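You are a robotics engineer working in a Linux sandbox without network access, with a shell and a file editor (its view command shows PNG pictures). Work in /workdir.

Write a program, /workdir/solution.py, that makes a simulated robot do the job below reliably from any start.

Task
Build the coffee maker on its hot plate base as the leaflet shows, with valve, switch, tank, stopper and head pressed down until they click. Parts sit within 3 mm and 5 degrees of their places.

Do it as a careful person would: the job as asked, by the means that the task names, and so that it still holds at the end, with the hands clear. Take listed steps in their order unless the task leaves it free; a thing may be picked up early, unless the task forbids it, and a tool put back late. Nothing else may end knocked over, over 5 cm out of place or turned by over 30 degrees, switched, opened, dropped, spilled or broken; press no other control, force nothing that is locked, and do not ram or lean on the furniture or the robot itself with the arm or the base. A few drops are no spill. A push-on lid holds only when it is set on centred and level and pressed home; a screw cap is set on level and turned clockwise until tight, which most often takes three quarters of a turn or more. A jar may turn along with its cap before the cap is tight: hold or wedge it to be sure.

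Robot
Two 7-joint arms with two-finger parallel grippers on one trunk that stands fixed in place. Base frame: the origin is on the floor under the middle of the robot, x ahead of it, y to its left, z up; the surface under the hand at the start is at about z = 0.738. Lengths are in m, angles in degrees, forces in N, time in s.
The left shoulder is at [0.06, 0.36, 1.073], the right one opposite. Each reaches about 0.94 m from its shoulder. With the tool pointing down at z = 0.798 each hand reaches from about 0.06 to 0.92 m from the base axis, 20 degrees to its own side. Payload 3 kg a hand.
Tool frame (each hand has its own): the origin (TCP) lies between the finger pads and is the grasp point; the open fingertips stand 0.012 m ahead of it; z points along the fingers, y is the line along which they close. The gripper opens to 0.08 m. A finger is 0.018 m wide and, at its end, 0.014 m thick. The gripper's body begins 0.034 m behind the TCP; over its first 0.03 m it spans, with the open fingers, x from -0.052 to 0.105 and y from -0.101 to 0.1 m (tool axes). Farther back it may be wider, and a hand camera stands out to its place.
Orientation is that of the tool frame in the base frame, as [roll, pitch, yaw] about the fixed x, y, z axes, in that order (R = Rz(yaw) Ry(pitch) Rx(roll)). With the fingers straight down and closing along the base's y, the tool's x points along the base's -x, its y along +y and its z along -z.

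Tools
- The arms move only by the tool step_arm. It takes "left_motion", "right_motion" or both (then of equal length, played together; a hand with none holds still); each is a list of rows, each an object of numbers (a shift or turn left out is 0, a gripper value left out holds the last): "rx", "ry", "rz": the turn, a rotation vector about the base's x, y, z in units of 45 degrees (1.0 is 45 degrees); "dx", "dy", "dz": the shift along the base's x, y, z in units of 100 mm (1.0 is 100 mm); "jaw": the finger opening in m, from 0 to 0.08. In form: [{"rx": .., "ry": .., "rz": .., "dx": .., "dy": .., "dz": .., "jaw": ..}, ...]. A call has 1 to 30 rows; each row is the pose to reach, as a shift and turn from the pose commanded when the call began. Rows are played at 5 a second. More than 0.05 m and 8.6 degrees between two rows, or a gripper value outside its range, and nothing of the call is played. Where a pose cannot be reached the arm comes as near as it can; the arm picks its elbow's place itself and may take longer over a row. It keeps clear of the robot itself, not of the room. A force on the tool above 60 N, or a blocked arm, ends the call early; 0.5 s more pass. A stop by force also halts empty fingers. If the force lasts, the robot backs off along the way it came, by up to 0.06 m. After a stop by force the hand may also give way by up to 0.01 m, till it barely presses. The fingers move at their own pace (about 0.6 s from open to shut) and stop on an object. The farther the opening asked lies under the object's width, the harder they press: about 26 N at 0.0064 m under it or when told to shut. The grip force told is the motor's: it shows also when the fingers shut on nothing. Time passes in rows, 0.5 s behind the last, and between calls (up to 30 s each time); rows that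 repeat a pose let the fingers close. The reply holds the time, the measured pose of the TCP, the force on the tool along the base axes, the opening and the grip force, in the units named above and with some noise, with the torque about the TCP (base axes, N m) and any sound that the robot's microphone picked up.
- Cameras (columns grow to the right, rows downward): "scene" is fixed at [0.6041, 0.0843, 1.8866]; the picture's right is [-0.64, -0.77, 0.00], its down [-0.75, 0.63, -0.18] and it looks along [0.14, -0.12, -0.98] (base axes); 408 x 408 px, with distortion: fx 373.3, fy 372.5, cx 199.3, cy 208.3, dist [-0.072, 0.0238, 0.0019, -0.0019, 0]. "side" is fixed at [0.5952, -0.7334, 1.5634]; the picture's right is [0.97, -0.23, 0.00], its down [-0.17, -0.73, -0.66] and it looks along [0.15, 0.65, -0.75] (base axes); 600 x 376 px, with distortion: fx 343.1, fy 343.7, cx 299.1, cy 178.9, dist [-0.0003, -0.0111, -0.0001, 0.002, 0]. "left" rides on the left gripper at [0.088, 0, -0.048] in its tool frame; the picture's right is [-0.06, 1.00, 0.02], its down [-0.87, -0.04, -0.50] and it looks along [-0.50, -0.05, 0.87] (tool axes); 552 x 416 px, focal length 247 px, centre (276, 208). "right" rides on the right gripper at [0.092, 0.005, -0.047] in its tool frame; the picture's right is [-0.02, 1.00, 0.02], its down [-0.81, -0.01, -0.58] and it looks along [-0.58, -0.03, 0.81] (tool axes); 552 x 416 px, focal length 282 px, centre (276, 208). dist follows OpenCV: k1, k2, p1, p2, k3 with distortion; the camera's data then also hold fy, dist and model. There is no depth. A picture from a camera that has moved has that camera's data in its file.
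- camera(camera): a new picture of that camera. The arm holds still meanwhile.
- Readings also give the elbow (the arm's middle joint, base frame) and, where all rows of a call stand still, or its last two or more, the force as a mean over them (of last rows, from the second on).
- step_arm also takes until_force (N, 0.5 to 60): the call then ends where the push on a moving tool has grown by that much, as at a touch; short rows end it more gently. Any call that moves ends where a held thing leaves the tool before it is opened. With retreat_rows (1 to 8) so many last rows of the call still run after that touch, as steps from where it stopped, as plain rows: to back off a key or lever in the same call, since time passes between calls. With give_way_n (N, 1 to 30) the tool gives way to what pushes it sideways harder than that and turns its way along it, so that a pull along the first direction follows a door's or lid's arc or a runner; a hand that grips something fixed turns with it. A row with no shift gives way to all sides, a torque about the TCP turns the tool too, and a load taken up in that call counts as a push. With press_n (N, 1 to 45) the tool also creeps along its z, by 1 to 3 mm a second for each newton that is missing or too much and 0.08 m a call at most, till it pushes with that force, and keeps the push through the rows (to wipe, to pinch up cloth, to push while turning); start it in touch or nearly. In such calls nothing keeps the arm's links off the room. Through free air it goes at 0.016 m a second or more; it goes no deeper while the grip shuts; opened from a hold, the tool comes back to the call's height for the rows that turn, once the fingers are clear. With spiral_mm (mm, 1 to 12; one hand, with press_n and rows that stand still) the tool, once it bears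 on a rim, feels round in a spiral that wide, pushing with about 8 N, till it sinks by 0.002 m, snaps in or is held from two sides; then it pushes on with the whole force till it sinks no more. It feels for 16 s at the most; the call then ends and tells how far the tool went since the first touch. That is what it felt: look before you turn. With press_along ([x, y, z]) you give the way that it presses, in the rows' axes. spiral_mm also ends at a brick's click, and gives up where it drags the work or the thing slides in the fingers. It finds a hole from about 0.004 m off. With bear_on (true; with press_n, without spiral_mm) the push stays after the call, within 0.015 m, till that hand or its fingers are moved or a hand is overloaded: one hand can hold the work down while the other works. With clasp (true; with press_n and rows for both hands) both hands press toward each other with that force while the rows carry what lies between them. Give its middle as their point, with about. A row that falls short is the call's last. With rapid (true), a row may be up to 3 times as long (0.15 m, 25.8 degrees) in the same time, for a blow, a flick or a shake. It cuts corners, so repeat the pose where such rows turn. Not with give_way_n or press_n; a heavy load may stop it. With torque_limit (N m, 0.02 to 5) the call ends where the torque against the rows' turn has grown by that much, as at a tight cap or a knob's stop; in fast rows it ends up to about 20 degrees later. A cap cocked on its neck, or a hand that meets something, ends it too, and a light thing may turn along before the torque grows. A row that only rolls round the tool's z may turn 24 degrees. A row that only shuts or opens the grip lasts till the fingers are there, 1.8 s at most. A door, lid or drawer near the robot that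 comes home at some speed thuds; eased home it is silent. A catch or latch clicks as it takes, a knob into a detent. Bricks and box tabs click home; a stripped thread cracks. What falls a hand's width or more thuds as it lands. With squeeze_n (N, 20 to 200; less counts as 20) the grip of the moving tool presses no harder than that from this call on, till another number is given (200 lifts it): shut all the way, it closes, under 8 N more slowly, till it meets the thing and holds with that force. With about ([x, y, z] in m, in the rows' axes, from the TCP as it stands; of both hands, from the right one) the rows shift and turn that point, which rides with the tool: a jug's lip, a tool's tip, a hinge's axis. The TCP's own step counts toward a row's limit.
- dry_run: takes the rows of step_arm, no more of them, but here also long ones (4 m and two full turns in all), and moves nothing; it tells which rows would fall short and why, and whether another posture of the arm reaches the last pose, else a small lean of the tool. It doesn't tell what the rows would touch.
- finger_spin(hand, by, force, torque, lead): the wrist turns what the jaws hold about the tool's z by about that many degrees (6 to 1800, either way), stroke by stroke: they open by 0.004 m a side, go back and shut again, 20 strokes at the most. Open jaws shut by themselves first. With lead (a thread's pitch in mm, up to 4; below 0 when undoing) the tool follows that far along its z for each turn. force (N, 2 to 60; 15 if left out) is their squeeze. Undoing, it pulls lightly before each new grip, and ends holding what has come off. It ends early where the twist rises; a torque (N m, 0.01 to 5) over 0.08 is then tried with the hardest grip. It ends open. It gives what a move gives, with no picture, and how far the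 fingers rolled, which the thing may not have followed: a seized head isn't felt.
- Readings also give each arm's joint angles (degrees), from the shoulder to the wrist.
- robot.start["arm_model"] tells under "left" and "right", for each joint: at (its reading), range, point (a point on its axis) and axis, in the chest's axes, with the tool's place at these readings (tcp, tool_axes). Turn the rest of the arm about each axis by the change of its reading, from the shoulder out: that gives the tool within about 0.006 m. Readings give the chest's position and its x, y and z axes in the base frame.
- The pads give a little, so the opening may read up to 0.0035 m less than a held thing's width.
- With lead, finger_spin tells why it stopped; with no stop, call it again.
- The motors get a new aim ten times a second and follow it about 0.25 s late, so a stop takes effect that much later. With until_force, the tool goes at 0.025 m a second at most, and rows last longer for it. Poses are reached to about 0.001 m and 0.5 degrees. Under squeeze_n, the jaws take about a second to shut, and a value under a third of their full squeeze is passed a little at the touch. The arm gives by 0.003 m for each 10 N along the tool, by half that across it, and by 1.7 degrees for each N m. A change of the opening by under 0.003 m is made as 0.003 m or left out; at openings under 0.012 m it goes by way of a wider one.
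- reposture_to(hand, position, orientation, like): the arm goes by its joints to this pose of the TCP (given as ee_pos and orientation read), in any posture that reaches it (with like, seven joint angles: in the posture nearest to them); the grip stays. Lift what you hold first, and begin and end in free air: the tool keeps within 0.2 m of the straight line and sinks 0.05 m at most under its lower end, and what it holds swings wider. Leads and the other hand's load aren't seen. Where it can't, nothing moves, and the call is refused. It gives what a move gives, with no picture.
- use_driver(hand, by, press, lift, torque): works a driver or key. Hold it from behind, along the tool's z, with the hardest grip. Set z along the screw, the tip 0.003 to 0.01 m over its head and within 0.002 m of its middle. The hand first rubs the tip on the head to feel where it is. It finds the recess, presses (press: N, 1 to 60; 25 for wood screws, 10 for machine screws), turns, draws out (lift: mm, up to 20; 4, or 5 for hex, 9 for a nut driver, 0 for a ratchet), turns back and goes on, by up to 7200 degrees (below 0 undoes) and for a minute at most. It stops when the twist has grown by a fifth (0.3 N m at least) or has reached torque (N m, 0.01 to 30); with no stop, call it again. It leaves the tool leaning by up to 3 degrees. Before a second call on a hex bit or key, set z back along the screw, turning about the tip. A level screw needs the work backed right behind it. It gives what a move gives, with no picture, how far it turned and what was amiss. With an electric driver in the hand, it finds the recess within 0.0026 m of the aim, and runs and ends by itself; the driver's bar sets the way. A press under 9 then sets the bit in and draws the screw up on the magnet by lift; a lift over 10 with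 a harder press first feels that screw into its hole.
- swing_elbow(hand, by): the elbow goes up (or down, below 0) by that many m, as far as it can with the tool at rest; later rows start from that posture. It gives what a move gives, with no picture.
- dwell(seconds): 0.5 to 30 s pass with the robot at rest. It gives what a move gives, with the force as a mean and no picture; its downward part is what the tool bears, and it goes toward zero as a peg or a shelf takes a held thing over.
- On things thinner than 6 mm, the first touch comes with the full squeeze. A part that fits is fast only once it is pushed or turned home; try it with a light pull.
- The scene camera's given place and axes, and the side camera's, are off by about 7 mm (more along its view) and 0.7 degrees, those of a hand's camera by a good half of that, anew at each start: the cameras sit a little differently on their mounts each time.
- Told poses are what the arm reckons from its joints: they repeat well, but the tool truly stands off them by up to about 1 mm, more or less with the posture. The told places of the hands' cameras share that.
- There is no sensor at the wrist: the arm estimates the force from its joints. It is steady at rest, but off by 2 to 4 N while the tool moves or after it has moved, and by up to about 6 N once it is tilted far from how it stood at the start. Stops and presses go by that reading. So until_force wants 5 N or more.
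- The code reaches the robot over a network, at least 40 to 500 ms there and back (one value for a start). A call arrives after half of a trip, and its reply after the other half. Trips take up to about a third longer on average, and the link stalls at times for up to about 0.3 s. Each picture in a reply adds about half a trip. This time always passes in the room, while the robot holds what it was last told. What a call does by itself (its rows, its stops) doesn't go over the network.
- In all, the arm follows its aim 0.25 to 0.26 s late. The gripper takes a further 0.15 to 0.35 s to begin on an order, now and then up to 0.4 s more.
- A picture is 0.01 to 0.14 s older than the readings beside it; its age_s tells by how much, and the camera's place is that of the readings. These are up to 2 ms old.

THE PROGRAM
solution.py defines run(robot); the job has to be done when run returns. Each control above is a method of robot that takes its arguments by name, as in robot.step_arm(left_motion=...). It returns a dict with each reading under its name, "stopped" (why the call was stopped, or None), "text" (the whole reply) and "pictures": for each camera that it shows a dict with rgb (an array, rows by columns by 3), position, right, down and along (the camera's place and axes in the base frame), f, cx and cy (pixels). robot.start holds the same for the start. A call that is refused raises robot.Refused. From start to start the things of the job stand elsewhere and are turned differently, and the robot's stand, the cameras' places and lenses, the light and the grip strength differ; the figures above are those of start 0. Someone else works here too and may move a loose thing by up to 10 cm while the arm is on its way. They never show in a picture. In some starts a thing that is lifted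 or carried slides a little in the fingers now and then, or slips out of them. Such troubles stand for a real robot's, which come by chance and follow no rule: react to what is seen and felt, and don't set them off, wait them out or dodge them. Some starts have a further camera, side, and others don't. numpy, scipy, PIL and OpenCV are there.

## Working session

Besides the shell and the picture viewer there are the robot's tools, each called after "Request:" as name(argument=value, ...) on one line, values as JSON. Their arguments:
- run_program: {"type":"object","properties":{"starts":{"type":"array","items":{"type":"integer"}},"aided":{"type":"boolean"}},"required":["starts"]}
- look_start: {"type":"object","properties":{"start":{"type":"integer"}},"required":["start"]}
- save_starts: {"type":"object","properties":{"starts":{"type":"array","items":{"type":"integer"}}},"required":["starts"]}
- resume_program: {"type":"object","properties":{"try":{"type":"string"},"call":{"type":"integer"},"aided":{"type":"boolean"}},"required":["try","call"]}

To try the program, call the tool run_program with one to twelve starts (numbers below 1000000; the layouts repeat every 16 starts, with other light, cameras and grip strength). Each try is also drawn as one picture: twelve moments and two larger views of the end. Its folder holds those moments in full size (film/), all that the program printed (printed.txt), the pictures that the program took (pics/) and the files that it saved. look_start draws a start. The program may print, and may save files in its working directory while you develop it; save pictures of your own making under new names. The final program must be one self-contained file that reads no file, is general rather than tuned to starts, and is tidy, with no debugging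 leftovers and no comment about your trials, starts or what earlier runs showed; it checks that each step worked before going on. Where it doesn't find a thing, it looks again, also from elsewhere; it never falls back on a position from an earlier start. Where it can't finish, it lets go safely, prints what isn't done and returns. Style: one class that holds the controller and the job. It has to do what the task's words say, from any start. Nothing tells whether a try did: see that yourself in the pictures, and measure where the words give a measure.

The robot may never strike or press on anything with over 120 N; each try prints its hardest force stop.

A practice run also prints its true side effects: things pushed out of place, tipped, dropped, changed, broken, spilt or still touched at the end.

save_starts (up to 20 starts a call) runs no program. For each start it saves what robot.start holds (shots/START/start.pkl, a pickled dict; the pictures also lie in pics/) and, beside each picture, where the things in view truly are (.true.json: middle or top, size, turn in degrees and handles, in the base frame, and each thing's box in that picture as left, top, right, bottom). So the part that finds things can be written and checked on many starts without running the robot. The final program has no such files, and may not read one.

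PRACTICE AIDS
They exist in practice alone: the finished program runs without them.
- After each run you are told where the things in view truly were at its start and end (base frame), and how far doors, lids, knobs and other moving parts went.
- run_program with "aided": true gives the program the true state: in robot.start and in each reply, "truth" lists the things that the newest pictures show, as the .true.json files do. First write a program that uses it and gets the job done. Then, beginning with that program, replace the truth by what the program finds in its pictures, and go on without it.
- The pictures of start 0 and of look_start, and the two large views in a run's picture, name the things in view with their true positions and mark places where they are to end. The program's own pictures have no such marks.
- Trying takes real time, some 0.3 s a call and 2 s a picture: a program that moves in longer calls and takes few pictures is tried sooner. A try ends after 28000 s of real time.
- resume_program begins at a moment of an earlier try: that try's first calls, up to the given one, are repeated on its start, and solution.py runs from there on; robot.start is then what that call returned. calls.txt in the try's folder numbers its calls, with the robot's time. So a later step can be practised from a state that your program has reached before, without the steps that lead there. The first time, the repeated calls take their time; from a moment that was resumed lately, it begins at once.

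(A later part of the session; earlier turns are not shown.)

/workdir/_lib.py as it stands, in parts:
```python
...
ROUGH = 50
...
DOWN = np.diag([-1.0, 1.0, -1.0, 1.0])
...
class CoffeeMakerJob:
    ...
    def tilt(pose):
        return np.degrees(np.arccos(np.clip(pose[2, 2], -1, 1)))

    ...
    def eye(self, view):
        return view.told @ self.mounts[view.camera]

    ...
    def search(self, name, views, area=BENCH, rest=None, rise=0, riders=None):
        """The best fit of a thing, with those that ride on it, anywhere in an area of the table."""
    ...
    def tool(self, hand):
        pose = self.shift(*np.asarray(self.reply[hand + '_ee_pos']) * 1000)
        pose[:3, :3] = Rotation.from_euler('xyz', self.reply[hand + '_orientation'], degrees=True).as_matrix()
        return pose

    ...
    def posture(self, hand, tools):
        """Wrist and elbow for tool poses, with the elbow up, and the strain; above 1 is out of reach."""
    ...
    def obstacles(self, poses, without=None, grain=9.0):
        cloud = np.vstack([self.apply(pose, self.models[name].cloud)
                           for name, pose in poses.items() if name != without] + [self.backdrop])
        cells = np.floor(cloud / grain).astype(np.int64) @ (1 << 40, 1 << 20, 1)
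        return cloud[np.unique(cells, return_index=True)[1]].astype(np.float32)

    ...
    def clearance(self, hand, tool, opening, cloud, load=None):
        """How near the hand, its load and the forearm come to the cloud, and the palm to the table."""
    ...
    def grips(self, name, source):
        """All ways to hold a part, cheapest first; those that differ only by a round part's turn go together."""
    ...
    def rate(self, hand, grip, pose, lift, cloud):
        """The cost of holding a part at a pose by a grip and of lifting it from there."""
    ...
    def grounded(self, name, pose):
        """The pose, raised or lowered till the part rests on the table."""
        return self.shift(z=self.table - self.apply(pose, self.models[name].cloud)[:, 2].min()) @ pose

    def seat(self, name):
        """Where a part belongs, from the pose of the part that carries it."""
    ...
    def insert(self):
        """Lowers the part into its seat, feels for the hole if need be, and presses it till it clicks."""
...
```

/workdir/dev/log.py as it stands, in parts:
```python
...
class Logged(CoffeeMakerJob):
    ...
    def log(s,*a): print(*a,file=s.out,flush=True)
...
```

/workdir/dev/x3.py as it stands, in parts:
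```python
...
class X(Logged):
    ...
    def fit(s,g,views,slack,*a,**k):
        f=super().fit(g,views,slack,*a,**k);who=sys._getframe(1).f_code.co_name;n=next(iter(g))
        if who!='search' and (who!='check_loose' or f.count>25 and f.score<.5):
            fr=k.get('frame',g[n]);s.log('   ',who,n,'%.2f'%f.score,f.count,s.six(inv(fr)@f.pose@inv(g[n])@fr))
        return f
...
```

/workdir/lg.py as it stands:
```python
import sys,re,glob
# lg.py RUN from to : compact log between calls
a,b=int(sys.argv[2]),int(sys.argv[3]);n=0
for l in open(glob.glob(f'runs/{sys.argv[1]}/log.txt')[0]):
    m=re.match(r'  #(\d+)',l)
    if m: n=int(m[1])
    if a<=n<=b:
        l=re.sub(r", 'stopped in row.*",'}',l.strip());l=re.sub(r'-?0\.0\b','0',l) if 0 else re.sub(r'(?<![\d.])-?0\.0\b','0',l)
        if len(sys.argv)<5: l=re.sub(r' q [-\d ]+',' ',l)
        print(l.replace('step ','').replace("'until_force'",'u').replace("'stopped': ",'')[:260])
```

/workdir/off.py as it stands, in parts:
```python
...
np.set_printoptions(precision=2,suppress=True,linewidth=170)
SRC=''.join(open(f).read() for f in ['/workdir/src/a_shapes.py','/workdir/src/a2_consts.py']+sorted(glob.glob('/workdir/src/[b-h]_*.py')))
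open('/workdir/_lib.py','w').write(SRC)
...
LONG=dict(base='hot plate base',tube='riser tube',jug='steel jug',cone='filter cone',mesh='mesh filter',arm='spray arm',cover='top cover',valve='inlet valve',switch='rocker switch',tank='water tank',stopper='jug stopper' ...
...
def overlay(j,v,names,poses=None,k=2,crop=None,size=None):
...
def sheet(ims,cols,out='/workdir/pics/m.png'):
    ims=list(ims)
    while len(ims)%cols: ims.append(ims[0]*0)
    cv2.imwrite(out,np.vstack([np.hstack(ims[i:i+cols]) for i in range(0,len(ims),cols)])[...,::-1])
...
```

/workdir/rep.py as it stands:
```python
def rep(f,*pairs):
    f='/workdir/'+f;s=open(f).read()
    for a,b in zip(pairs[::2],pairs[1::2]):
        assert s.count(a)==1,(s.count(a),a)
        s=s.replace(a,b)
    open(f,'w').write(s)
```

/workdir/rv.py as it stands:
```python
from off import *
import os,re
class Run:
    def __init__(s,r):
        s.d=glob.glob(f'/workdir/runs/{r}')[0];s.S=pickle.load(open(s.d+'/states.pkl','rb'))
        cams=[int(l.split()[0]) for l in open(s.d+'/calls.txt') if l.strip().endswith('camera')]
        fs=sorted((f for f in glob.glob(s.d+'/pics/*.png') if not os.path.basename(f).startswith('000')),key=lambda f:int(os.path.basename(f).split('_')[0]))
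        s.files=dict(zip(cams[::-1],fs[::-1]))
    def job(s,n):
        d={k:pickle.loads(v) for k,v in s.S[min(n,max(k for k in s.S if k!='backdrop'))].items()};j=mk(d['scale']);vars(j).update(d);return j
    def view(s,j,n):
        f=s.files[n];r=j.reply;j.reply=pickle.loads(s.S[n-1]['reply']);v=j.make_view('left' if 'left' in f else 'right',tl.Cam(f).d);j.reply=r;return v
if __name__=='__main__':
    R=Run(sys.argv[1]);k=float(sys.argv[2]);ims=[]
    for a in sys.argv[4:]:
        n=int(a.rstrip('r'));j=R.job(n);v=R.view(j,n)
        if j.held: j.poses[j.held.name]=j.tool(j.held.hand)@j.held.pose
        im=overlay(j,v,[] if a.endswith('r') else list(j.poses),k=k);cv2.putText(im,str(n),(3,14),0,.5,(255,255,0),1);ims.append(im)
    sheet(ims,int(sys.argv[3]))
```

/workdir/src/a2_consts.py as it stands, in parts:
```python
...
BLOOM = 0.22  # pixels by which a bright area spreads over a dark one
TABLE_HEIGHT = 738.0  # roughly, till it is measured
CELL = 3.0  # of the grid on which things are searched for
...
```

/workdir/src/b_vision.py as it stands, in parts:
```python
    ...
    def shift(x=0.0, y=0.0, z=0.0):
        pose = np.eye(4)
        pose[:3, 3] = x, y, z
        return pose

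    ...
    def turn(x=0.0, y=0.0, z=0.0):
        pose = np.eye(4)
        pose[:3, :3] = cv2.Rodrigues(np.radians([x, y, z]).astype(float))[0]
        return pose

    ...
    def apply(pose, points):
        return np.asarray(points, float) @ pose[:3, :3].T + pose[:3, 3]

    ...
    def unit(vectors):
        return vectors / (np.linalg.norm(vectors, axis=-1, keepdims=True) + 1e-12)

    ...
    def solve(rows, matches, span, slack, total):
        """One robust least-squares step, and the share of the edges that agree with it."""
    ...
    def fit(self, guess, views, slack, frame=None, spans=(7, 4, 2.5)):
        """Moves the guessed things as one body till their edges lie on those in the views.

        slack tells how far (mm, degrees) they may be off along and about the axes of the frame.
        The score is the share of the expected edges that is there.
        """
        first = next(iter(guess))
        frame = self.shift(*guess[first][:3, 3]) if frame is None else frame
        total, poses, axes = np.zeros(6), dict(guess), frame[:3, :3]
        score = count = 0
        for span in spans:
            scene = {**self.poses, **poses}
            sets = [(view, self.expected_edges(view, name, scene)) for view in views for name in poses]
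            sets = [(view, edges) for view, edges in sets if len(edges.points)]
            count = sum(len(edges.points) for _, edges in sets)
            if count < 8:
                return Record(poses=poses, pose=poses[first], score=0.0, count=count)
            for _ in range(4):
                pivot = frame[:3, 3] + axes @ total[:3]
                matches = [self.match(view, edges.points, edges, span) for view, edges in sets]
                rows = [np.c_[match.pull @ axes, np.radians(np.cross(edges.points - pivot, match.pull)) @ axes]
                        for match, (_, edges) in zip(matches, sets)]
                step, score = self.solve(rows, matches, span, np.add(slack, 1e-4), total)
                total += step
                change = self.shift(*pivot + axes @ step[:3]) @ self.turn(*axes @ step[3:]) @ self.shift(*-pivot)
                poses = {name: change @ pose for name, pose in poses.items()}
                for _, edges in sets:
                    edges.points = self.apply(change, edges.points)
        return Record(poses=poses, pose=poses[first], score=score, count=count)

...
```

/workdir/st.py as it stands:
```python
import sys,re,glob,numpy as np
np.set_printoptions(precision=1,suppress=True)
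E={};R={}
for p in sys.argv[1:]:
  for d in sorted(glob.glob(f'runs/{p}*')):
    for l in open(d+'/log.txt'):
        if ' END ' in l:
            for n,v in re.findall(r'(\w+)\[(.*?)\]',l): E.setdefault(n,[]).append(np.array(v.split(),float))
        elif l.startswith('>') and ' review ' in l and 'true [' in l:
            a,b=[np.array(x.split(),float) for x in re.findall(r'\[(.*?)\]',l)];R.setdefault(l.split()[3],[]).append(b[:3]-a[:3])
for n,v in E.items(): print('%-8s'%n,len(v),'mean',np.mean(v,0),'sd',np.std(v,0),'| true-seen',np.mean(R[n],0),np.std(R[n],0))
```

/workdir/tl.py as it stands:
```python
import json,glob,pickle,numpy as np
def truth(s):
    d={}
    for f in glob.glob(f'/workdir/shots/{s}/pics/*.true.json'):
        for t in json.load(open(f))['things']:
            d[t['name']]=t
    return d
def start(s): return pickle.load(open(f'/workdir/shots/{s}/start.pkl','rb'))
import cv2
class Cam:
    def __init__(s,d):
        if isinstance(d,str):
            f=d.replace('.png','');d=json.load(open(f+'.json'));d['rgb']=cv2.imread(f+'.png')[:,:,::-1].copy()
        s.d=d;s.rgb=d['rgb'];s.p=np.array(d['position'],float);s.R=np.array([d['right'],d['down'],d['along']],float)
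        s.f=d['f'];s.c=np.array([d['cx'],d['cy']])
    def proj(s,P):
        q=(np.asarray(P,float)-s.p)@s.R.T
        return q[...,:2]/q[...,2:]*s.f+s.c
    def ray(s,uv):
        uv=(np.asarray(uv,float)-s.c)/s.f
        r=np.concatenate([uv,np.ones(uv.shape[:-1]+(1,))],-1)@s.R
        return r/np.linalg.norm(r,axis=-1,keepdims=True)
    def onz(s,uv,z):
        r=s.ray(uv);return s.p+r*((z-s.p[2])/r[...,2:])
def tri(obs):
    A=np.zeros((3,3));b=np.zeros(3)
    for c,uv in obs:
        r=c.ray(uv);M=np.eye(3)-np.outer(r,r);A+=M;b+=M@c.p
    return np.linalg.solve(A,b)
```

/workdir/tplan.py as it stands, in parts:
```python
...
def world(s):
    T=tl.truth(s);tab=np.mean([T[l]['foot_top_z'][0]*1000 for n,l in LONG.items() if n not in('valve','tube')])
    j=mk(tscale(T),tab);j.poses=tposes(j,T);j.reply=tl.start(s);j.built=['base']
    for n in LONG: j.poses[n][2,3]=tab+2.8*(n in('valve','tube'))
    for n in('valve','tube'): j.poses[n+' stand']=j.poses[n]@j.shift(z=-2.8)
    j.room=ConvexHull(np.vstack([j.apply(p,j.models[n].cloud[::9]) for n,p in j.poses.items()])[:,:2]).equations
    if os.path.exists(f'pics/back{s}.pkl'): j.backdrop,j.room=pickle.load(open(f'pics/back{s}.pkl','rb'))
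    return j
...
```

```bash
cd /workdir && export OMP_NUM_THREADS=1; for a in "106 192 205" "107 212 226"; do set -- $a; python3 lg.py 016_start$1 $2 $3 | grep -v "sight_tube" | awk '/check_grip/{c++; if(c>2 && $3<0.6) next} /^#/{c=0} {print}' | cut -c1-120; done
```

```text
#192 r 8 [0 0 -21.5] {u: 8} -> [781.2 -189.9 820.7] F [-0.8 0.4 1.9] w25.9 g0 
#193 r 3 [0.3 0.1 -2.8] {u: 8} -> [781.5 -189.7 817.9] F [-1.3 0.3 0.8] w25.9 g0 
#194 r 3 [0 0 0]  -> [781.5 -189.7 817.9] F [-1.0 0.3 0.9] w15.7 g21 
#195 r 8 [0 0 60.0]  -> [781.6 -189.6 877.6] F [1.0 -0.3 -2.5] w15.7 g21 
#196 cam right
check_grip jug 0.84 76 [0 0.2 0 0.1 0 0]
check_grip jug 0.91 76 [-1.6 0.4 -0.6 0.2 1.8 0]
#197 r 10 [-132.2 152.2 10.5]  -> [649.5 -37.8 888.2] F [1.5 -0.6 -0.8] w15.7 g21 
#198 cam right
check_grip jug 0.57 100 [-0.3 0.1 0.2 0 0.2 0]
check_grip jug 0.41 116 [1.5 0.2 -10.8 0 -2.1 -0.2]
check_grip jug 0.68 99 [12.8 0.2 -7.6 0.1 -7.2 -0.1]
check_grip jug 0.66 100 [11.9 0.2 -1.8 0.1 -7.3 -0.1]
check_grip jug 0.67 99 [10.6 0.2 4.4 0.1 -6.9 -0.1]
check_grip jug 0.68 99 [28.7 0.3 -12.6 0.2 -16.8 0]
check_grip jug 0.68 99 [26.3 0.3 -6.3 0.1 -16.1 -0.1]
check_grip jug 0.69 96 [24.0 0.3 -0.2 0.1 -15.7 -0.1]
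check_grip jug 0.68 96 [21.9 0.2 5.9 0.1 -15.2 -0.1]
sight_machine base 0.98 238 [-0.1 -0.7 0 0 0 -0.4]
#199 r 6 [-1.4 0.1 -18.0] {u: 8} -> [648.4 -38.0 869.6] F [0.7 0.4 0.8] w15.7 g21 
#200 cam right
check_grip jug 0.51 99 [-0.3 0 0.2 0 0.2 0]
check_grip jug 0.64 103 [3.3 -0.1 -11.9 -0.2 -3.7 -0.3]
check_grip jug 0.66 102 [2.2 0.1 -6.9 0 -2.3 -0.3]
check_grip jug 0.62 99 [1.1 0.3 -1.7 0.1 -1.2 -0.3]
check_grip jug 0.62 107 [19.9 0 -19.3 -0.1 -12.8 -0.3]
check_grip jug 0.65 103 [17.9 0.2 -14.5 0 -11.1 -0.3]
check_grip jug 0.70 98 [27.7 0.4 -12.4 0.4 -16.1 0.1]
check_grip jug 0.71 96 [25.6 0.3 -6.4 0.3 -15.8 0]
check_grip jug 0.72 96 [23.3 0.4 -0.3 0.2 -15.2 0]
sight_machine base 0.92 231 [-0.2 0 0 0 0 0.1]
#201 r 3 [0.1 3.8 -2.4] {u: 8} -> [648.6 -34.0 868.0] F [0.4 -0.2 -1.0] w15.7 g21 
#202 r 3 [-0.1 0.4 -2.7] {u: 8} -> [647.9 -32.8 864.8] F [1.4 -0.8 -0.9] w15.7 g21 
#203 r 3 [0.4 -0.5 -2.1] {u: 8} -> [648.5 -34.2 863.4] F [1.5 0.1 -0.7] w15.7 g21 
over [0.8 0 7.6 0 0 0.1] true [-0.1 -1.0 6.6 5.0 0]
#204 r 11 [0 0 -15.6] {u: 6} -> [648.8 -34.0 854.4] F [0.5 0.7 -0.7] w15.7 g21 {'TOUCH'}
down [0.1 0.4 -1.2 0.1 0.3 0.1] true [-4.1 -1.0 0.6 0 0]
#205 r 3 [0 0 0]  -> [648.4 -34.0 854.4] F [1.2 -0.2 0.2] w15.7 g21 
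#212 r 8 [0 0 -21.5] {u: 8} -> [793.4 -203.7 828.6] F [0 -3.7 -0.6] w25.7 g0 
#213 r 3 [0.1 0.2 -2.6] {u: 8} -> [793.7 -203.6 826.0] F [0.7 -2.8 0.6] w25.7 g0 
#214 r 3 [0 0 0]  -> [793.6 -203.6 825.9] F [0.4 -2.9 0.8] w16.0 g52 
#215 r 8 [0 0 60.0]  -> [793.5 -203.2 885.4] F [0.6 -3.1 -0.9] w16.0 g52 
#216 cam right
check_grip jug 0.80 114 [-0.3 0.1 0.3 0 0.2 0]
check_grip jug 0.88 110 [-2.0 0.5 -0.4 0.3 1.5 -0.1]
#217 r 9 [-98.2 146.3 11.1]  -> [695.8 -56.6 896.8] F [-0.8 -3.0 -2.0] w16.0 g52 
#218 cam right
check_grip jug 0.44 179 [-0.3 -0.1 0.2 0 0.2 0]
check_grip jug 0.49 187 [-2.4 0.4 -0.5 0.2 1.6 0]
sight_machine base 0.96 245 [0.3 -0.7 0 0 0 0.2]
#219 r 6 [-0.5 -0.4 -18.0] {u: 8} -> [695.0 -57.5 878.4] F [-1.9 -3.7 0.5] w16.0 g52 
#220 cam right
check_grip jug 0.38 180 [-0.3 -0.1 0.2 0 0.1 0]
check_grip jug 0.47 194 [-4.6 0.8 -1.2 0.2 1.5 -0.5]
sight_machine base 0.85 236 [-0.4 -0.2 0 0 0 -0.1]
#221 r 3 [-0.2 -1.4 -2.0] {u: 8} -> [694.8 -58.3 876.5] F [-0.1 -3.5 -1.7] w16.0 g52 
#222 r 3 [0 -0.3 -1.7] {u: 8} -> [694.9 -58.5 875.0] F [-1.5 -4.4 -1.2] w16.0 g52 
#223 r 3 [-0.1 -0.2 -2.1] {u: 8} -> [694.9 -59.0 872.6] F [-1.9 -4.5 -0.8] w16.0 g51 
over [0.3 -0.1 6.7 -0.1 0 -0.1] true [1.9 -0.5 9.3 2.0 0]
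#224 r 11 [0 0 -14.7] {u: 6} -> [695.5 -58.5 865.3] F [-0.6 -3.2 -0.6] w16.0 g52 {'TOUCH'}
down [-0.6 0.9 -0.3 0.2 0.3 0] true [0.9 -0.4 2.3 2.0 0]
#225 r 3 [0 0 0]  -> [694.4 -58.8 865.3] F [0.1 -3.3 -0.3] w16.0 g52 
#226 r 3 [0 0 0]  -> [694.4 -58.7 865.2] F [0.4 -3.1 0.1] w26.0 g0 
```

```bash
cd /workdir && export OMP_NUM_THREADS=1; cat > /tmp/v.py <<'EOF'
import sys;sys.path.insert(0,'/workdir')
from rv import *
ims=[]
for r,n in [('016_start106',198),('016_start107',218),('015_start100',311)]:
    R=Run(r);j=R.job(n);v=R.view(j,n);j.poses['jug']=v.tool@j.held.pose
    ims.append(overlay(j,v,['jug'],crop='jug',size=430))
sheet(ims,3)
EOF
python3 /tmp/v.py
```

```text
(no output)
```

View /workdir/pics/m.png

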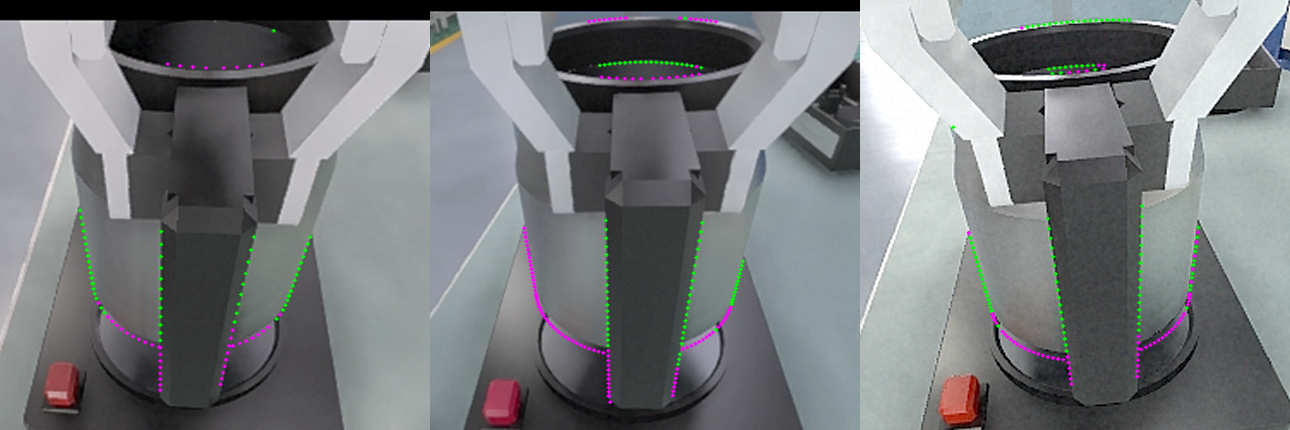

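```bash
cd /workdir && export OMP_NUM_THREADS=1; cat ba.py | head -70; cat > /tmp/b.py <<'EOF'
import sys,re,glob,numpy as np
np.set_printoptions(precision=1,suppress=True,linewidth=200)
A={}
for d in sorted(glob.glob('/workdir/runs/01[56]*')):
    prev='';k=0
    for l in open(d+'/log.txt'):
        w=l.split()
        if w[0] in('sight_part','check_grip','sight_machine'):
            k=k+1 if prev==w[0] else 0
            if w[0]!='check_grip' or k==1: A.setdefault((w[1],w[0]),[]).append(np.r_[np.array(re.search(r'\[(.*)\]',l)[1].split(),float),100*float(w[2])])
        prev=w[0]
for (n,w),v in sorted(A.items()):
    if w!='sight_part' or abs(np.median(v,0)[:2]).max()>.15: print('%-8s %-13s'%(n,w),np.median(v,0))
EOF
python3 /tmp/b.py
```

```text
from off import *
import copy,scipy.sparse as sp
def walk(solids,f):
    out=[]
    for kind,col,*z in solids:
        if kind=='lathe': out.append((kind,col,(f('x',z[0][0]),f('y',z[0][1])),[(f('r',a),f('z',b)) for a,b in z[1]]))
        else: out.append((kind,col,*[tuple(f(ax,v) for v in q) for ax,q in zip('xyz',z)],*[f('w',w) for w in z[3:]]))
    return out
def keys(solids):
    k=set();walk(solids,lambda a,v:k.add((a,abs(v))) if v else 0);return sorted(k)
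def bump(solids,d): return walk(solids,lambda a,v:float(v+np.sign(v)*d.get((a,abs(v)),0)))
def fmt(n,solids):
    r=lambda a,v:(int(round(v,1)) if round(v,1)%1==0 else round(v,1))
    return "    '%s': [\n"%n+''.join('        %r,\n'%(s,) for s in walk(solids,r))+'    ],\n'
if __name__=='__main__':
  S0=copy.deepcopy(SHAPES);names=list(LONG)+['valve stand','tube stand']
  K={n:keys(S0[n]) for n in names};D={n:dict.fromkeys(K[n],0.) for n in names}
  data=[]
  for s in [10,0,1,2,3,4,5,6,7,8,11,12,13]:
    T=tl.truth(s);tab=np.mean([(T[l]['centre'][2]-T[l]['size'][2]/2)*1000 for n,l in LONG.items() if n not in('valve','tube')])
    j=mk(tscale(T),tab);j.poses=tposes(j,T)
    for n in LONG: j.poses[n][2,3]=tab+2.8*(n in('valve','tube'))
    for n in('valve','tube'): j.poses[n+' stand']=j.poses[n]@j.shift(z=-2.8)
    j.true={n:p.copy() for n,p in j.poses.items()}
    if s==10:
        fs=[f for f in sorted(glob.glob('runs/00[34]*/pics/*left.png')+glob.glob('runs/00[34]*/pics/*right.png')) if (('003_s' in f and int(f.split('/')[-1][:3])>=27) or ('004_s' in f and int(f.split('/')[-1][:3])<=74))]
        V=fileviews(j,fs,10)
    else: V=surveyviews(j,s)
    j.bias=np.zeros(2);data.append((s,j,V))
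  for it,span in enumerate([10,6,4,3,2,2,1.5,1.5]):
    idx={}
    def I(*k): return idx.setdefault(k,len(idx))
    NP=2000;H=np.zeros((NP,NP));g=np.zeros(NP);sc={n:[] for n in names}
    def prior(i,val,sig): H[i,i]+=sig**-2;g[i]-=val/sig**2
    j=data[0][1]
    PM={n:[j.build_model(bump(S0[n],{**D[n],k:D[n][k]+1e-5})) for k in K[n]]+[j.build_model(SHAPES[n])] for n in names} if it>=2 else {}
    for s,j,V in data:
        j.set_scale(j.scale)
        for v in V:
            eye=j.eye(v);hi=list(SIDES).index(v.camera)
            for n in names:
                e=j.expected_edges(v,n,j.poses)
                if len(e.points)<5: continue
                off,w=j.find_edges(v,j.project(v,e.points)[0],e,span);pol=j.unit(e.change)[:,0];off=off-pol*j.bias[hi]
                sc[n]+=list(w*(abs(off)<.6))
                w=w/(1+(off/span*2)**2)**2*(1.5 if s==10 else 1)
                l=j.apply(np.linalg.inv(eye),e.points);pull=np.c_[e.normals,-(e.normals*l[:,:2]).sum(1)/l[:,2]]*v.f/l[:,2:];wd=pull@eye[:3,:3].T
                P=j.poses[n];cr=np.radians(np.cross(e.points-P[:3,3],wd))
                cols=[wd[:,:2],cr,-pull,-np.radians(np.cross(l,pull)),pol[:,None]];ii=[I(s,n,a) for a in range(5)]+[I(s,v.camera,a) for a in range(7)]
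                if PM:
                    el=(eye[:3,3]-P[:3,3])@P[:3,:3]/j.scale;S=j.edge_samples(PM[n][-1],el);own=j.edge_samples(j.models[n],el*j.scale)[e.ids]
                    from scipy.spatial import cKDTree
                    W=np.r_[1,1,1,3,3,3,100];own[:,:3]/=j.scale;ids=cKDTree(S*W).query(own*W)[1]
                    for k,m in zip(K[n],PM[n]):
                        S1=j.edge_samples(m,el)
                        if len(S1)==len(S): cols.append((((S1[ids,:3]-S[ids,:3])*1e5*j.scale@P[:3,:3].T)*wd).sum(1)[:,None]);ii.append(I(n,k))
                A=np.hstack(cols);H[np.ix_(ii,ii)]+=(A.T*w)@A;g[ii]+=(A.T*w)@off
        for n in names:
            for a in range(2): prior(I(s,n,a),(j.poses[n]-j.true[n])[a,3],.3);prior(I(s,n,2+a),0,1 if n=='tube' else .001)
            prior(I(s,n,4),0,2)
        for h in SIDES:
            for a in range(7): prior(I(s,h,a),0,4 if a<6 or it>2 else .001)
    for n in PM:
        for k in K[n]: prior(I(n,k),D[n][k],.5)
    N=len(idx);x=np.linalg.solve(H[:N,:N],g[:N])
    for s,j,V in data:
        for n in names:
            d=[x[I(s,n,a)] for a in range(5)];p=j.poses[n][:3,3].copy();j.poses[n]=j.shift(*p+[d[0],d[1],0])@j.turn(*d[2:])@j.shift(*-p)@j.poses[n]
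        for hi,h in enumerate(SIDES):
            d=[x[I(s,h,a)] for a in range(7)];j.mounts[h]=j.mounts[h]@j.shift(*d[:3])@j.turn(*d[3:6]);j.bias[hi]+=d[6]
arm      check_grip    [ -0.2   0.    0.5   0.    0.9  -0.1 100. ]
base     sight_machine [ 0.  0.  0.  0.  0.  0. 88.]
cone     check_grip    [-0.2  0.1 -0.3 -0.3  0.1  0.  92.5]
cone     sight_machine [ 0.   0.2  0.   0.   0.   0.  95. ]
cover    check_grip    [ 0.   0.   0.2  0.  -0.2  0.  94. ]
cover    sight_part    [ 0.4  0.1  0.   0.   0.   0.  96. ]
head     check_grip    [ 0.   0.   0.  -0.1  0.   0.  98. ]
head     sight_machine [-0.1  0.   0.   0.   0.   0.  89. ]
head     sight_part    [ 0.2  0.   0.   0.   0.  -0.1 89. ]
jug      check_grip    [-0.2  0.   0.   0.  -0.2 -0.1 81. ]
jug      sight_machine [ 0.  0.  0.  0.  0.  0. 75.]
jug      sight_part    [ 0.2  0.   0.   0.   0.  -0.1 85.5]
mesh     check_grip    [ 0.1  0.   0.1 -0.1  0.1  0.  89. ]
mesh     sight_part    [ 0.2 -0.1  0.   0.   0.   0.  96. ]
stopper  check_grip    [-0.5  0.1 -0.3 -0.1  0.   0.  90. ]
switch   check_grip    [-0.1 -0.4  0.1 -1.9  0.2  0.  95. ]
tank     check_grip    [ 0.   0.   0.   0.   0.   0.1 96. ]
tank     sight_machine [ 0.   0.   0.   0.   0.   0.  96.5]
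tube     check_grip    [  0.1   0.    0.6   0.   -0.2   0.  100. ]
tube     sight_part    [-0.4  0.   0.   0.   0.   0.  97.5]
valve    check_grip    [ -0.2   0.7   0.    1.3   0.    0.  100. ]
valve    sight_part    [-0.2 -0.1  0.   0.   0.   0.  97.5]
```

```bash
cd /workdir && export OMP_NUM_THREADS=1; for a in "104 340 362" "108 347 368"; do set -- $a; python3 lg.py 016_start$1 $2 $3 | grep -v "sight_tube\|cam " | awk '/check_grip/{c++; if(c>2) next} /^#/{c=0} {print}' | sed 's/ F \[.*//' | cut -c1-120; done
```

```text
#341 l 12 [19.6 -26.9 0]  -> [731.8 104.6 1091.1]
sight_machine base 0.68 1641 [0.2 0.2 0 0 0 -0.2]
sight_machine head 0.75 702 [-0.2 0 0 0 0 0.2]
review arm 0.76 349 [0.7 0.5 0.1 0.1 0.6 -0.5]
review arm 0.77 351 [0.8 0 0.9 0.1 0.5 -0.6]
> 342 review arm [0.9 0.1 1.1 0.3 0.7 -0.6] true [0.6 0.2 0.8 1.0 -1.0] False
> 342 pick cover left 4 [0 0 23.9 0 -15.0 0]
#343 l 25 [-143.1 345.7 -263.6]  -> [588.3 450.2 827.4]
sight_part cover 0.96 263 [1.4 -0.4 0 0 0 0.1]
#345 l 6 [-0.3 -1.4 -32.0]  -> [588.8 448.9 795.9]
sight_part cover 0.95 405 [0.9 -0.2 0 0 0 0.1]
#347 l 3 [-0.1 -0.9 -4.0]  -> [588.6 447.7 792.2]
#348 l 8 [0 0 -21.5] {u: 8} -> [588.6 447.8 770.8]
#349 l 3 [-0.2 0.4 -2.8] {u: 8} -> [588.6 448.8 768.9]
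#350 l 3 [0 0 0]  -> [588.8 449.1 769.2]
#351 l 8 [0 0 60.0]  -> [588.0 448.5 827.5]
check_grip cover 0.82 234 [0.1 -0.1 0.2 -0.1 -0.2 -0.1]
check_grip cover 0.82 234 [0 -0.1 0.2 -0.1 -0.2 -0.2]
#353 l 27 [111.1 -357.2 201.0]  -> [698.8 91.7 1028.2]
check_grip cover 0.16 254 [-0.1 0 -0.1 0 0.1 0]
check_grip cover 0.90 282 [1.6 -0.1 -6.1 -0.1 -0.7 -0.1]
#355 l 17 [87.8 141.1 -0.3]  -> [787.2 232.9 1028.0]
sight_machine base 0.95 66 [-0.2 -0.2 0 0 0 -0.3]
sight_machine head 0.95 66 [0 0 0 0 0 0]
#357 l 9 [-88.0 -139.7 6.5]  -> [699.1 92.1 1035.2]
check_grip cover 0.91 282 [0 0 0 0 0 0]
check_grip cover 0.92 281 [0 0 0 0 -0.1 0]
#359 l 8 [0 0 -22.0] {u: 8} -> [699.3 92.3 1012.2]
#360 l 3 [-0.1 0.5 -2.1] {u: 8} -> [699.1 93.2 1010.5]
#361 l 3 [0 -0.1 -2.7] {u: 8} -> [699.1 93.2 1007.8]
over [-0.1 0 9.5 0.2 0 0.1] true [-4.1 0.1 9.7 0 -1.0]
#362 l 12 [0 0 -17.5] {u: 6} -> [699.3 93.6 1004.8]
#348 l 8 [-80.3 -17.9 -19.0]  -> [645.2 17.5 1066.6]
sight_machine base 0.74 1729 [0 0.4 0 0 0 -0.1]
sight_machine head 0.84 765 [-0.8 0.1 0 0 0 -0.1]
review arm 0.93 263 [0 0.4 -1.2 0 1.2 -0.4]
review arm 0.90 264 [0.7 0 -0.1 0 0.8 -0.4]
> 349 review arm [0.8 -0.1 0.1 0.1 0.8 -0.4] true [-0.6 0.4 0.5 1.0 0] False
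> 349 pick cover left 4 [0 0 23.4 0 -10.0 0]
#350 l 16 [76.9 443.4 -251.2]  -> [721.8 461.9 815.2]
sight_part cover 0.99 360 [1.8 -0.5 0 0 0 0]
#352 l 6 [-0.5 -1.8 -32.0]  -> [721.8 459.6 782.3]
sight_part cover 0.84 281 [0.8 0.1 0 0 0 -0.1]
#354 l 3 [0.1 -0.8 -4.0]  -> [721.5 458.4 778.9]
#355 l 8 [0 0 -21.5] {u: 8} -> [721.4 458.7 757.5]
#356 l 3 [0.3 -0.2 -3.0] {u: 8} -> [722.3 458.5 755.8]
#357 l 3 [0 0 0]  -> [722.7 458.7 756.3]
#358 l 8 [0 0 60.0]  -> [722.3 458.5 814.1]
check_grip cover 1.00 245 [0.1 -0.1 0.2 -0.1 -0.1 -0.1]
check_grip cover 1.00 244 [0 0 0.2 -0.1 -0.2 -0.2]
#360 l 29 [26.8 -437.9 204.3]  -> [748.5 20.7 1018.5]
check_grip cover 0.84 244 [0.1 0 0.1 0 -0.3 0]
check_grip cover 0.84 244 [0.1 0 0.2 0 -0.3 -0.1]
#362 l 7 [-73.5 87.6 -0.3]  -> [675.2 108.4 1018.3]
sight_machine base 0.86 42 [0.3 0.1 0 0 0 -0.1]
sight_machine head 0.86 42 [0 0 0 0 0 0]
#364 l 7 [73.6 -87.9 0.3]  -> [748.7 19.7 1018.9]
check_grip cover 0.14 248 [0 0 0 0 0 0]
check_grip cover 0.80 292 [0.7 0 -4.6 0.1 -0.5 0]
#366 l 7 [0.1 0.4 -17.4] {u: 8} -> [749.2 20.4 1000.6]
#367 l 3 [0 0 -2.4] {u: 8} -> [749.4 20.4 999.1]
#368 l 3 [-0.2 0 -3.1] {u: 8} -> [748.3 19.5 996.3]
over [1.1 -0.7 10.0 -0.1 -0.1 0.1] true [-2.2 0.4 3.2 0 0]
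```

```bash
cd /workdir && export OMP_NUM_THREADS=1; sed -i "s/fr=k.get('frame',g\[n\])/fr=a[0] if a else k.get('frame',g[n])/" dev/x3.py; python3 rv.py 016_start104 1.1 2 344 356
```

```text
(no output)
```

View /workdir/pics/m.png

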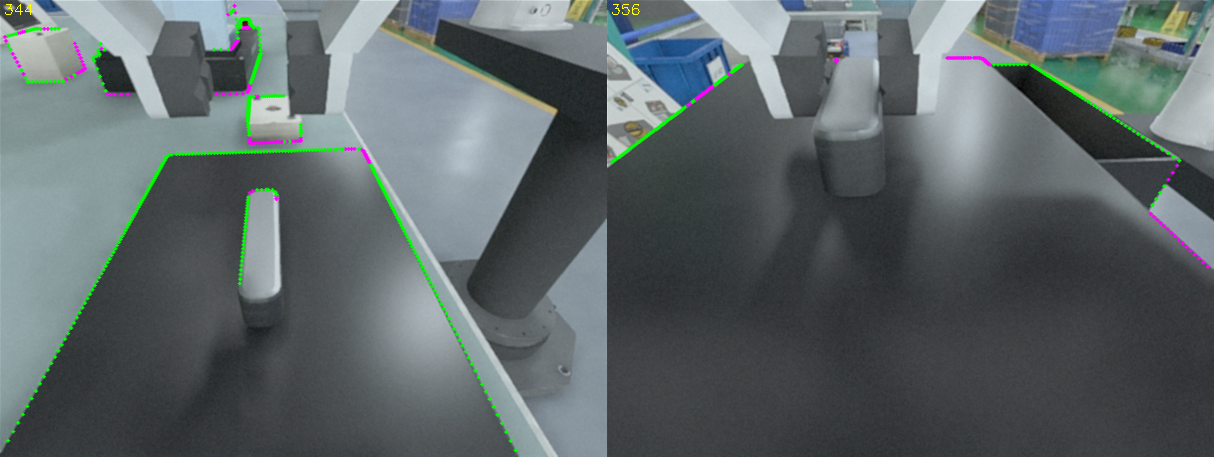

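```bash
cd /workdir && export OMP_NUM_THREADS=1; cat > /tmp/e3.py <<'EOF'
import sys;sys.path.insert(0,'/workdir')
from rep import rep
rep('src/b_vision.py',
'''                rows = [np.c_[match.pull @ axes, np.radians(np.cross(edges.points - pivot, match.pull)) @ axes]
                        for match, (_, edges) in zip(matches, sets)]
                step, score = self.solve(rows, matches, span, np.add(slack, 1e-4), total)
                total += step
                change = self.shift(*pivot + axes @ step[:3]) @ self.turn(*axes @ step[3:]) @ self.shift(*-pivot)
''','''                rows = []
                for match, (view, edges) in zip(matches, sets):
                    spin, sway = (np.radians(np.cross(edges.points - at, match.pull)) for at in (pivot, view.tool[:3, 3]))
                    doubts = [np.c_[match.pull[:, 2], sway[:, :2]] * (other is view) for other in views]
                    rows.append(np.hstack([match.pull @ axes, spin @ axes, *doubts]))
                step, score = self.solve(rows, matches, span, slack, total)
                total[:6] += step[:6]
                change = self.shift(*pivot + axes @ step[:3]) @ self.turn(*axes @ step[3:6]) @ self.shift(*-pivot)
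''',
"        total, poses, axes = np.zeros(6), dict(guess), frame[:3, :3]\n","        slack = np.r_[slack, VIEW_DOUBT * len(views)] + 1e-4\n        total, poses, axes = np.zeros(len(slack)), dict(guess), frame[:3, :3]\n")
rep('src/a2_consts.py',"TABLE_HEIGHT =","VIEW_DOUBT = [0.6, 0.25, 0.25]  # by how much the hand's height and tilt may be off in a view\nTABLE_HEIGHT =")
EOF
python3 /tmp/e3.py; cat > t13.py <<'EOF'
from rv import *
np.set_printoptions(precision=1)
D={}
for d in sorted(glob.glob('runs/01[56]*')):
    s=int(d.split('start')[1]);R=Run(d[5:]);T=tl.truth(s%16);seen=set();cur=None
    for l in open(d+'/log.txt'):
        w=l.split()
        if l.startswith('>') and w[2]=='pick' and w[3] not in seen: cur=w[3];seen.add(cur);C=[]
        elif cur and w[1:2]==['cam']:
            C.append(int(w[0][1:]))
            if len(C)==2:
                j=R.job(C[0]-1);V=[R.view(j,c) for c in C];n=cur;cur=None;t=np.array(T[LONG[n]]['centre'])*1000;p0=j.poses[n]
                a=j.unit(V[0].tool[:3,0]*(1,1,0));b=V[0].tool[:3,1]
                def err(p): e=j.apply(p,j.models[n].centre)-t;return e@a
                if abs(err(p0))>5 or j.fit({n:p0},V[:1],(2,2,0,0,0,3)).score<.45: continue
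                o=[err(p0)]
                for doubt,sl,joint in [([1e-3]*3,2,0),([.6,.25,.25],2,0),([.6,.25,.25],1,1),([1,.4,.4],1,1)]:
                    _lib.VIEW_DOUBT[:]=doubt;S=(sl,sl,0,0,0,3)
                    p=j.fit({n:p0},V,S).pose if joint else j.fit({n:j.fit({n:p0},V[:1],S).pose},V[1:],S).pose
                    o.append(err(p))
                D.setdefault(n,[]).append(o)
for n,v in D.items(): print('%-8s'%n,len(v),np.mean(v,0),np.std(v,0))
print(np.sqrt((np.vstack(list(D.values()))**2).mean(0)).round(2).tolist())
EOF
time python3 t13.py
```

```text
Traceback (most recent call last):
  File "/workdir/t13.py", line 18, in <module>
    _lib.VIEW_DOUBT[:]=doubt;S=(sl,sl,0,0,0,3)
    ^^^^
NameError: name '_lib' is not defined

real	0m0.394s
user	0m0.347s
sys	0m0.040s
```

```bash
cd /workdir && export OMP_NUM_THREADS=1; sed -i 's/^from rv import \*/from rv import *\nimport _lib/' t13.py; time python3 t13.py
```

```text
jug      11 [-0.1  0.3  0.4  0.3  0.3] [0.7 0.7 0.5 0.5 0.5]
switch   12 [0.4 0.3 0.2 0.3 0.2] [0.8 0.7 0.7 0.6 0.6]
valve    12 [0.  0.9 1.2 0.8 0.8] [0.5 0.6 0.5 0.4 0.4]
tube     11 [0.2 0.7 0.7 0.4 0.4] [0.4 0.4 0.4 0.4 0.4]
tank     11 [0.2 0.1 0.3 0.2 0.3] [0.4 0.4 0.3 0.4 0.3]
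stopper  11 [0.2 0.4 0.  0.1 0. ] [0.5 0.6 0.5 0.5 0.4]
head     10 [ 0.   0.  -0.1 -0.1 -0.1] [0.5 0.6 0.5 0.5 0.5]
cone     10 [-0.3 -0.1 -0.2 -0.2 -0.2] [0.7 0.6 0.5 0.5 0.5]
mesh     10 [-0.3  0.2  0.1  0.   0. ] [0.7 0.4 0.2 0.3 0.3]
arm      10 [0.4 0.9 0.9 0.8 0.8] [0.7 0.7 0.8 0.7 0.8]
cover    10 [ 0.2 -0.6 -0.3 -0.   0. ] [0.7 0.8 0.3 0.4 0.4]
[0.66, 0.81, 0.74, 0.63, 0.62]
real	0m41.662s
user	0m39.912s
sys	0m1.563s
```

```bash
cd /workdir && export OMP_NUM_THREADS=1; cat > /tmp/t.py <<'EOF'
import sys;sys.path.insert(0,'/workdir')
from tplan import *
j=world(0);j.poses={k:j.poses[k] for k in('base','valve','switch','tube')}
for n in('valve','switch','tube'):
  src=j.shift(620,250)@j.turn(z=180)@j.grounded(n,j.turn(y=90));j.poses[n]=src;cloud=j.obstacles(j.poses,without=n,grain=3.)
  for al in j.grips(n,src):
    p=[j.rate('left',g,src,60,cloud) for g in al]
    if min(p)<99:
        g=al[np.argmin(p)];up=[j.shift(620,250,j.table)@j.turn(z=a) for a in range(0,360,30)]
        print(n,g.kind,round(180-j.tilt(g.pose)),g.pose[:3,3].round(),'%.0f'%min(p),'up %.0f'%min(j.rate('left',g,u,60,cloud) for u in up),'gap %.1f'%j.clearance('left',up[0]@g.pose,g.opening,cloud[:1]),'strain %.2f'%j.posture('left',[u@g.pose for u in up]).strain.min(),'seat %.0f'%min(j.rate('left',q,j.seat(n),45,cloud) for q in al)) if g.cost<ROUGH and 180-j.tilt(g.pose)<76 else 0
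  j.poses[n]=np.eye(4)
EOF
python3 /tmp/t.py
```

```text
(no output)
```

```bash
cd /workdir && export OMP_NUM_THREADS=1; cat > /tmp/t.py <<'EOF'
import sys;sys.path.insert(0,'/workdir')
from tplan import *
j=world(0)
for pos in((620,250),(800,100)):
 for t in (15,25,45,65,85):
  print(pos,t,'cam up ',*['%.1f'%j.posture('left',j.shift(*pos,755 if t<80 else 920)@j.turn(z=a)@j.turn(y=t)@DOWN).strain[0] for a in range(0,360,30)],'| cam low',*['%.1f'%j.posture('left',j.shift(*pos,755 if t<80 else 920)@j.turn(z=a)@j.turn(y=t)@j.turn(z=180)@DOWN).strain[0] for a in range(0,360,30)])
print((j.turn(y=30)@DOWN)[:3,:3])
EOF
python3 /tmp/t.py; python3 -c "
import tl
m=tl.start(0)['arm_model']['left'];print(m['range'])"
```

```text
(620, 250) 15 cam up  0.0 0.1 0.3 0.6 1.0 1.3 1.4 1.0 0.7 0.4 0.1 0.0 | cam low 0.5 0.1 0.3 0.6 1.0 1.3 1.4 1.0 1.0 1.3 1.3 0.9
(620, 250) 25 cam up  0.0 0.0 0.0 0.4 0.8 1.3 2.1 1.0 0.5 0.1 0.0 0.0 | cam low 0.5 0.2 0.0 0.4 0.8 1.3 2.1 1.1 1.3 1.5 1.2 0.9
(620, 250) 45 cam up  0.3 0.0 0.2 0.6 1.1 1.8 2.0 1.3 0.7 0.3 0.0 0.2 | cam low 0.5 0.2 0.2 0.6 1.1 1.8 2.0 1.3 1.3 1.3 1.1 0.8
(620, 250) 65 cam up  1.4 0.8 0.3 0.7 1.2 1.9 2.1 1.4 0.8 0.4 0.5 1.3 | cam low 1.4 0.8 0.3 0.7 1.2 1.9 2.1 1.4 1.1 1.2 1.1 1.3
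(620, 250) 85 cam up  1.8 1.0 0.4 0.8 1.2 1.9 2.0 1.4 0.9 0.5 0.7 1.7 | cam low 1.8 1.0 0.4 0.8 1.2 1.9 2.0 1.4 1.2 1.3 1.3 1.7
(800, 100) 15 cam up  1.7 1.5 1.1 0.8 1.3 0.9 0.4 0.6 0.9 1.2 1.6 1.7 | cam low 1.7 1.5 1.1 0.8 0.5 0.5 0.4 0.6 0.9 1.2 1.6 1.7
(800, 100) 25 cam up  2.2 1.9 1.3 0.7 1.0 1.1 0.9 0.4 0.9 1.5 2.0 2.3 | cam low 2.2 1.9 1.3 0.7 0.5 1.0 0.9 0.4 0.9 1.5 2.0 2.3
(800, 100) 45 cam up  3.3 2.7 1.7 0.7 0.8 1.4 1.1 0.7 1.0 2.0 2.9 3.4 | cam low 3.3 2.7 1.7 0.7 0.8 1.4 1.1 1.0 1.1 2.0 2.9 3.4
(800, 100) 65 cam up  4.3 3.5 2.2 0.9 1.2 1.9 1.7 1.0 1.2 2.6 3.8 4.5 | cam low 4.3 3.5 2.2 0.9 1.2 1.9 1.7 1.5 1.2 2.6 3.8 4.5
(800, 100) 85 cam up  4.8 3.6 2.1 0.9 1.4 2.0 1.8 1.2 0.9 2.5 4.0 5.0 | cam low 4.8 3.6 2.1 0.9 1.4 2.0 1.8 1.4 1.2 2.5 4.0 5.0
[[-0.87  0.   -0.5 ]
 [ 0.    1.    0.  ]
 [ 0.5   0.   -0.87]]
[[-164.0, 164.0], [-99.0, 99.0], [-164.0, 164.0], [6.0, 174.0], [-164.0, 164.0], [-33.0, 179.0], [-209.0, 119.0]]
```

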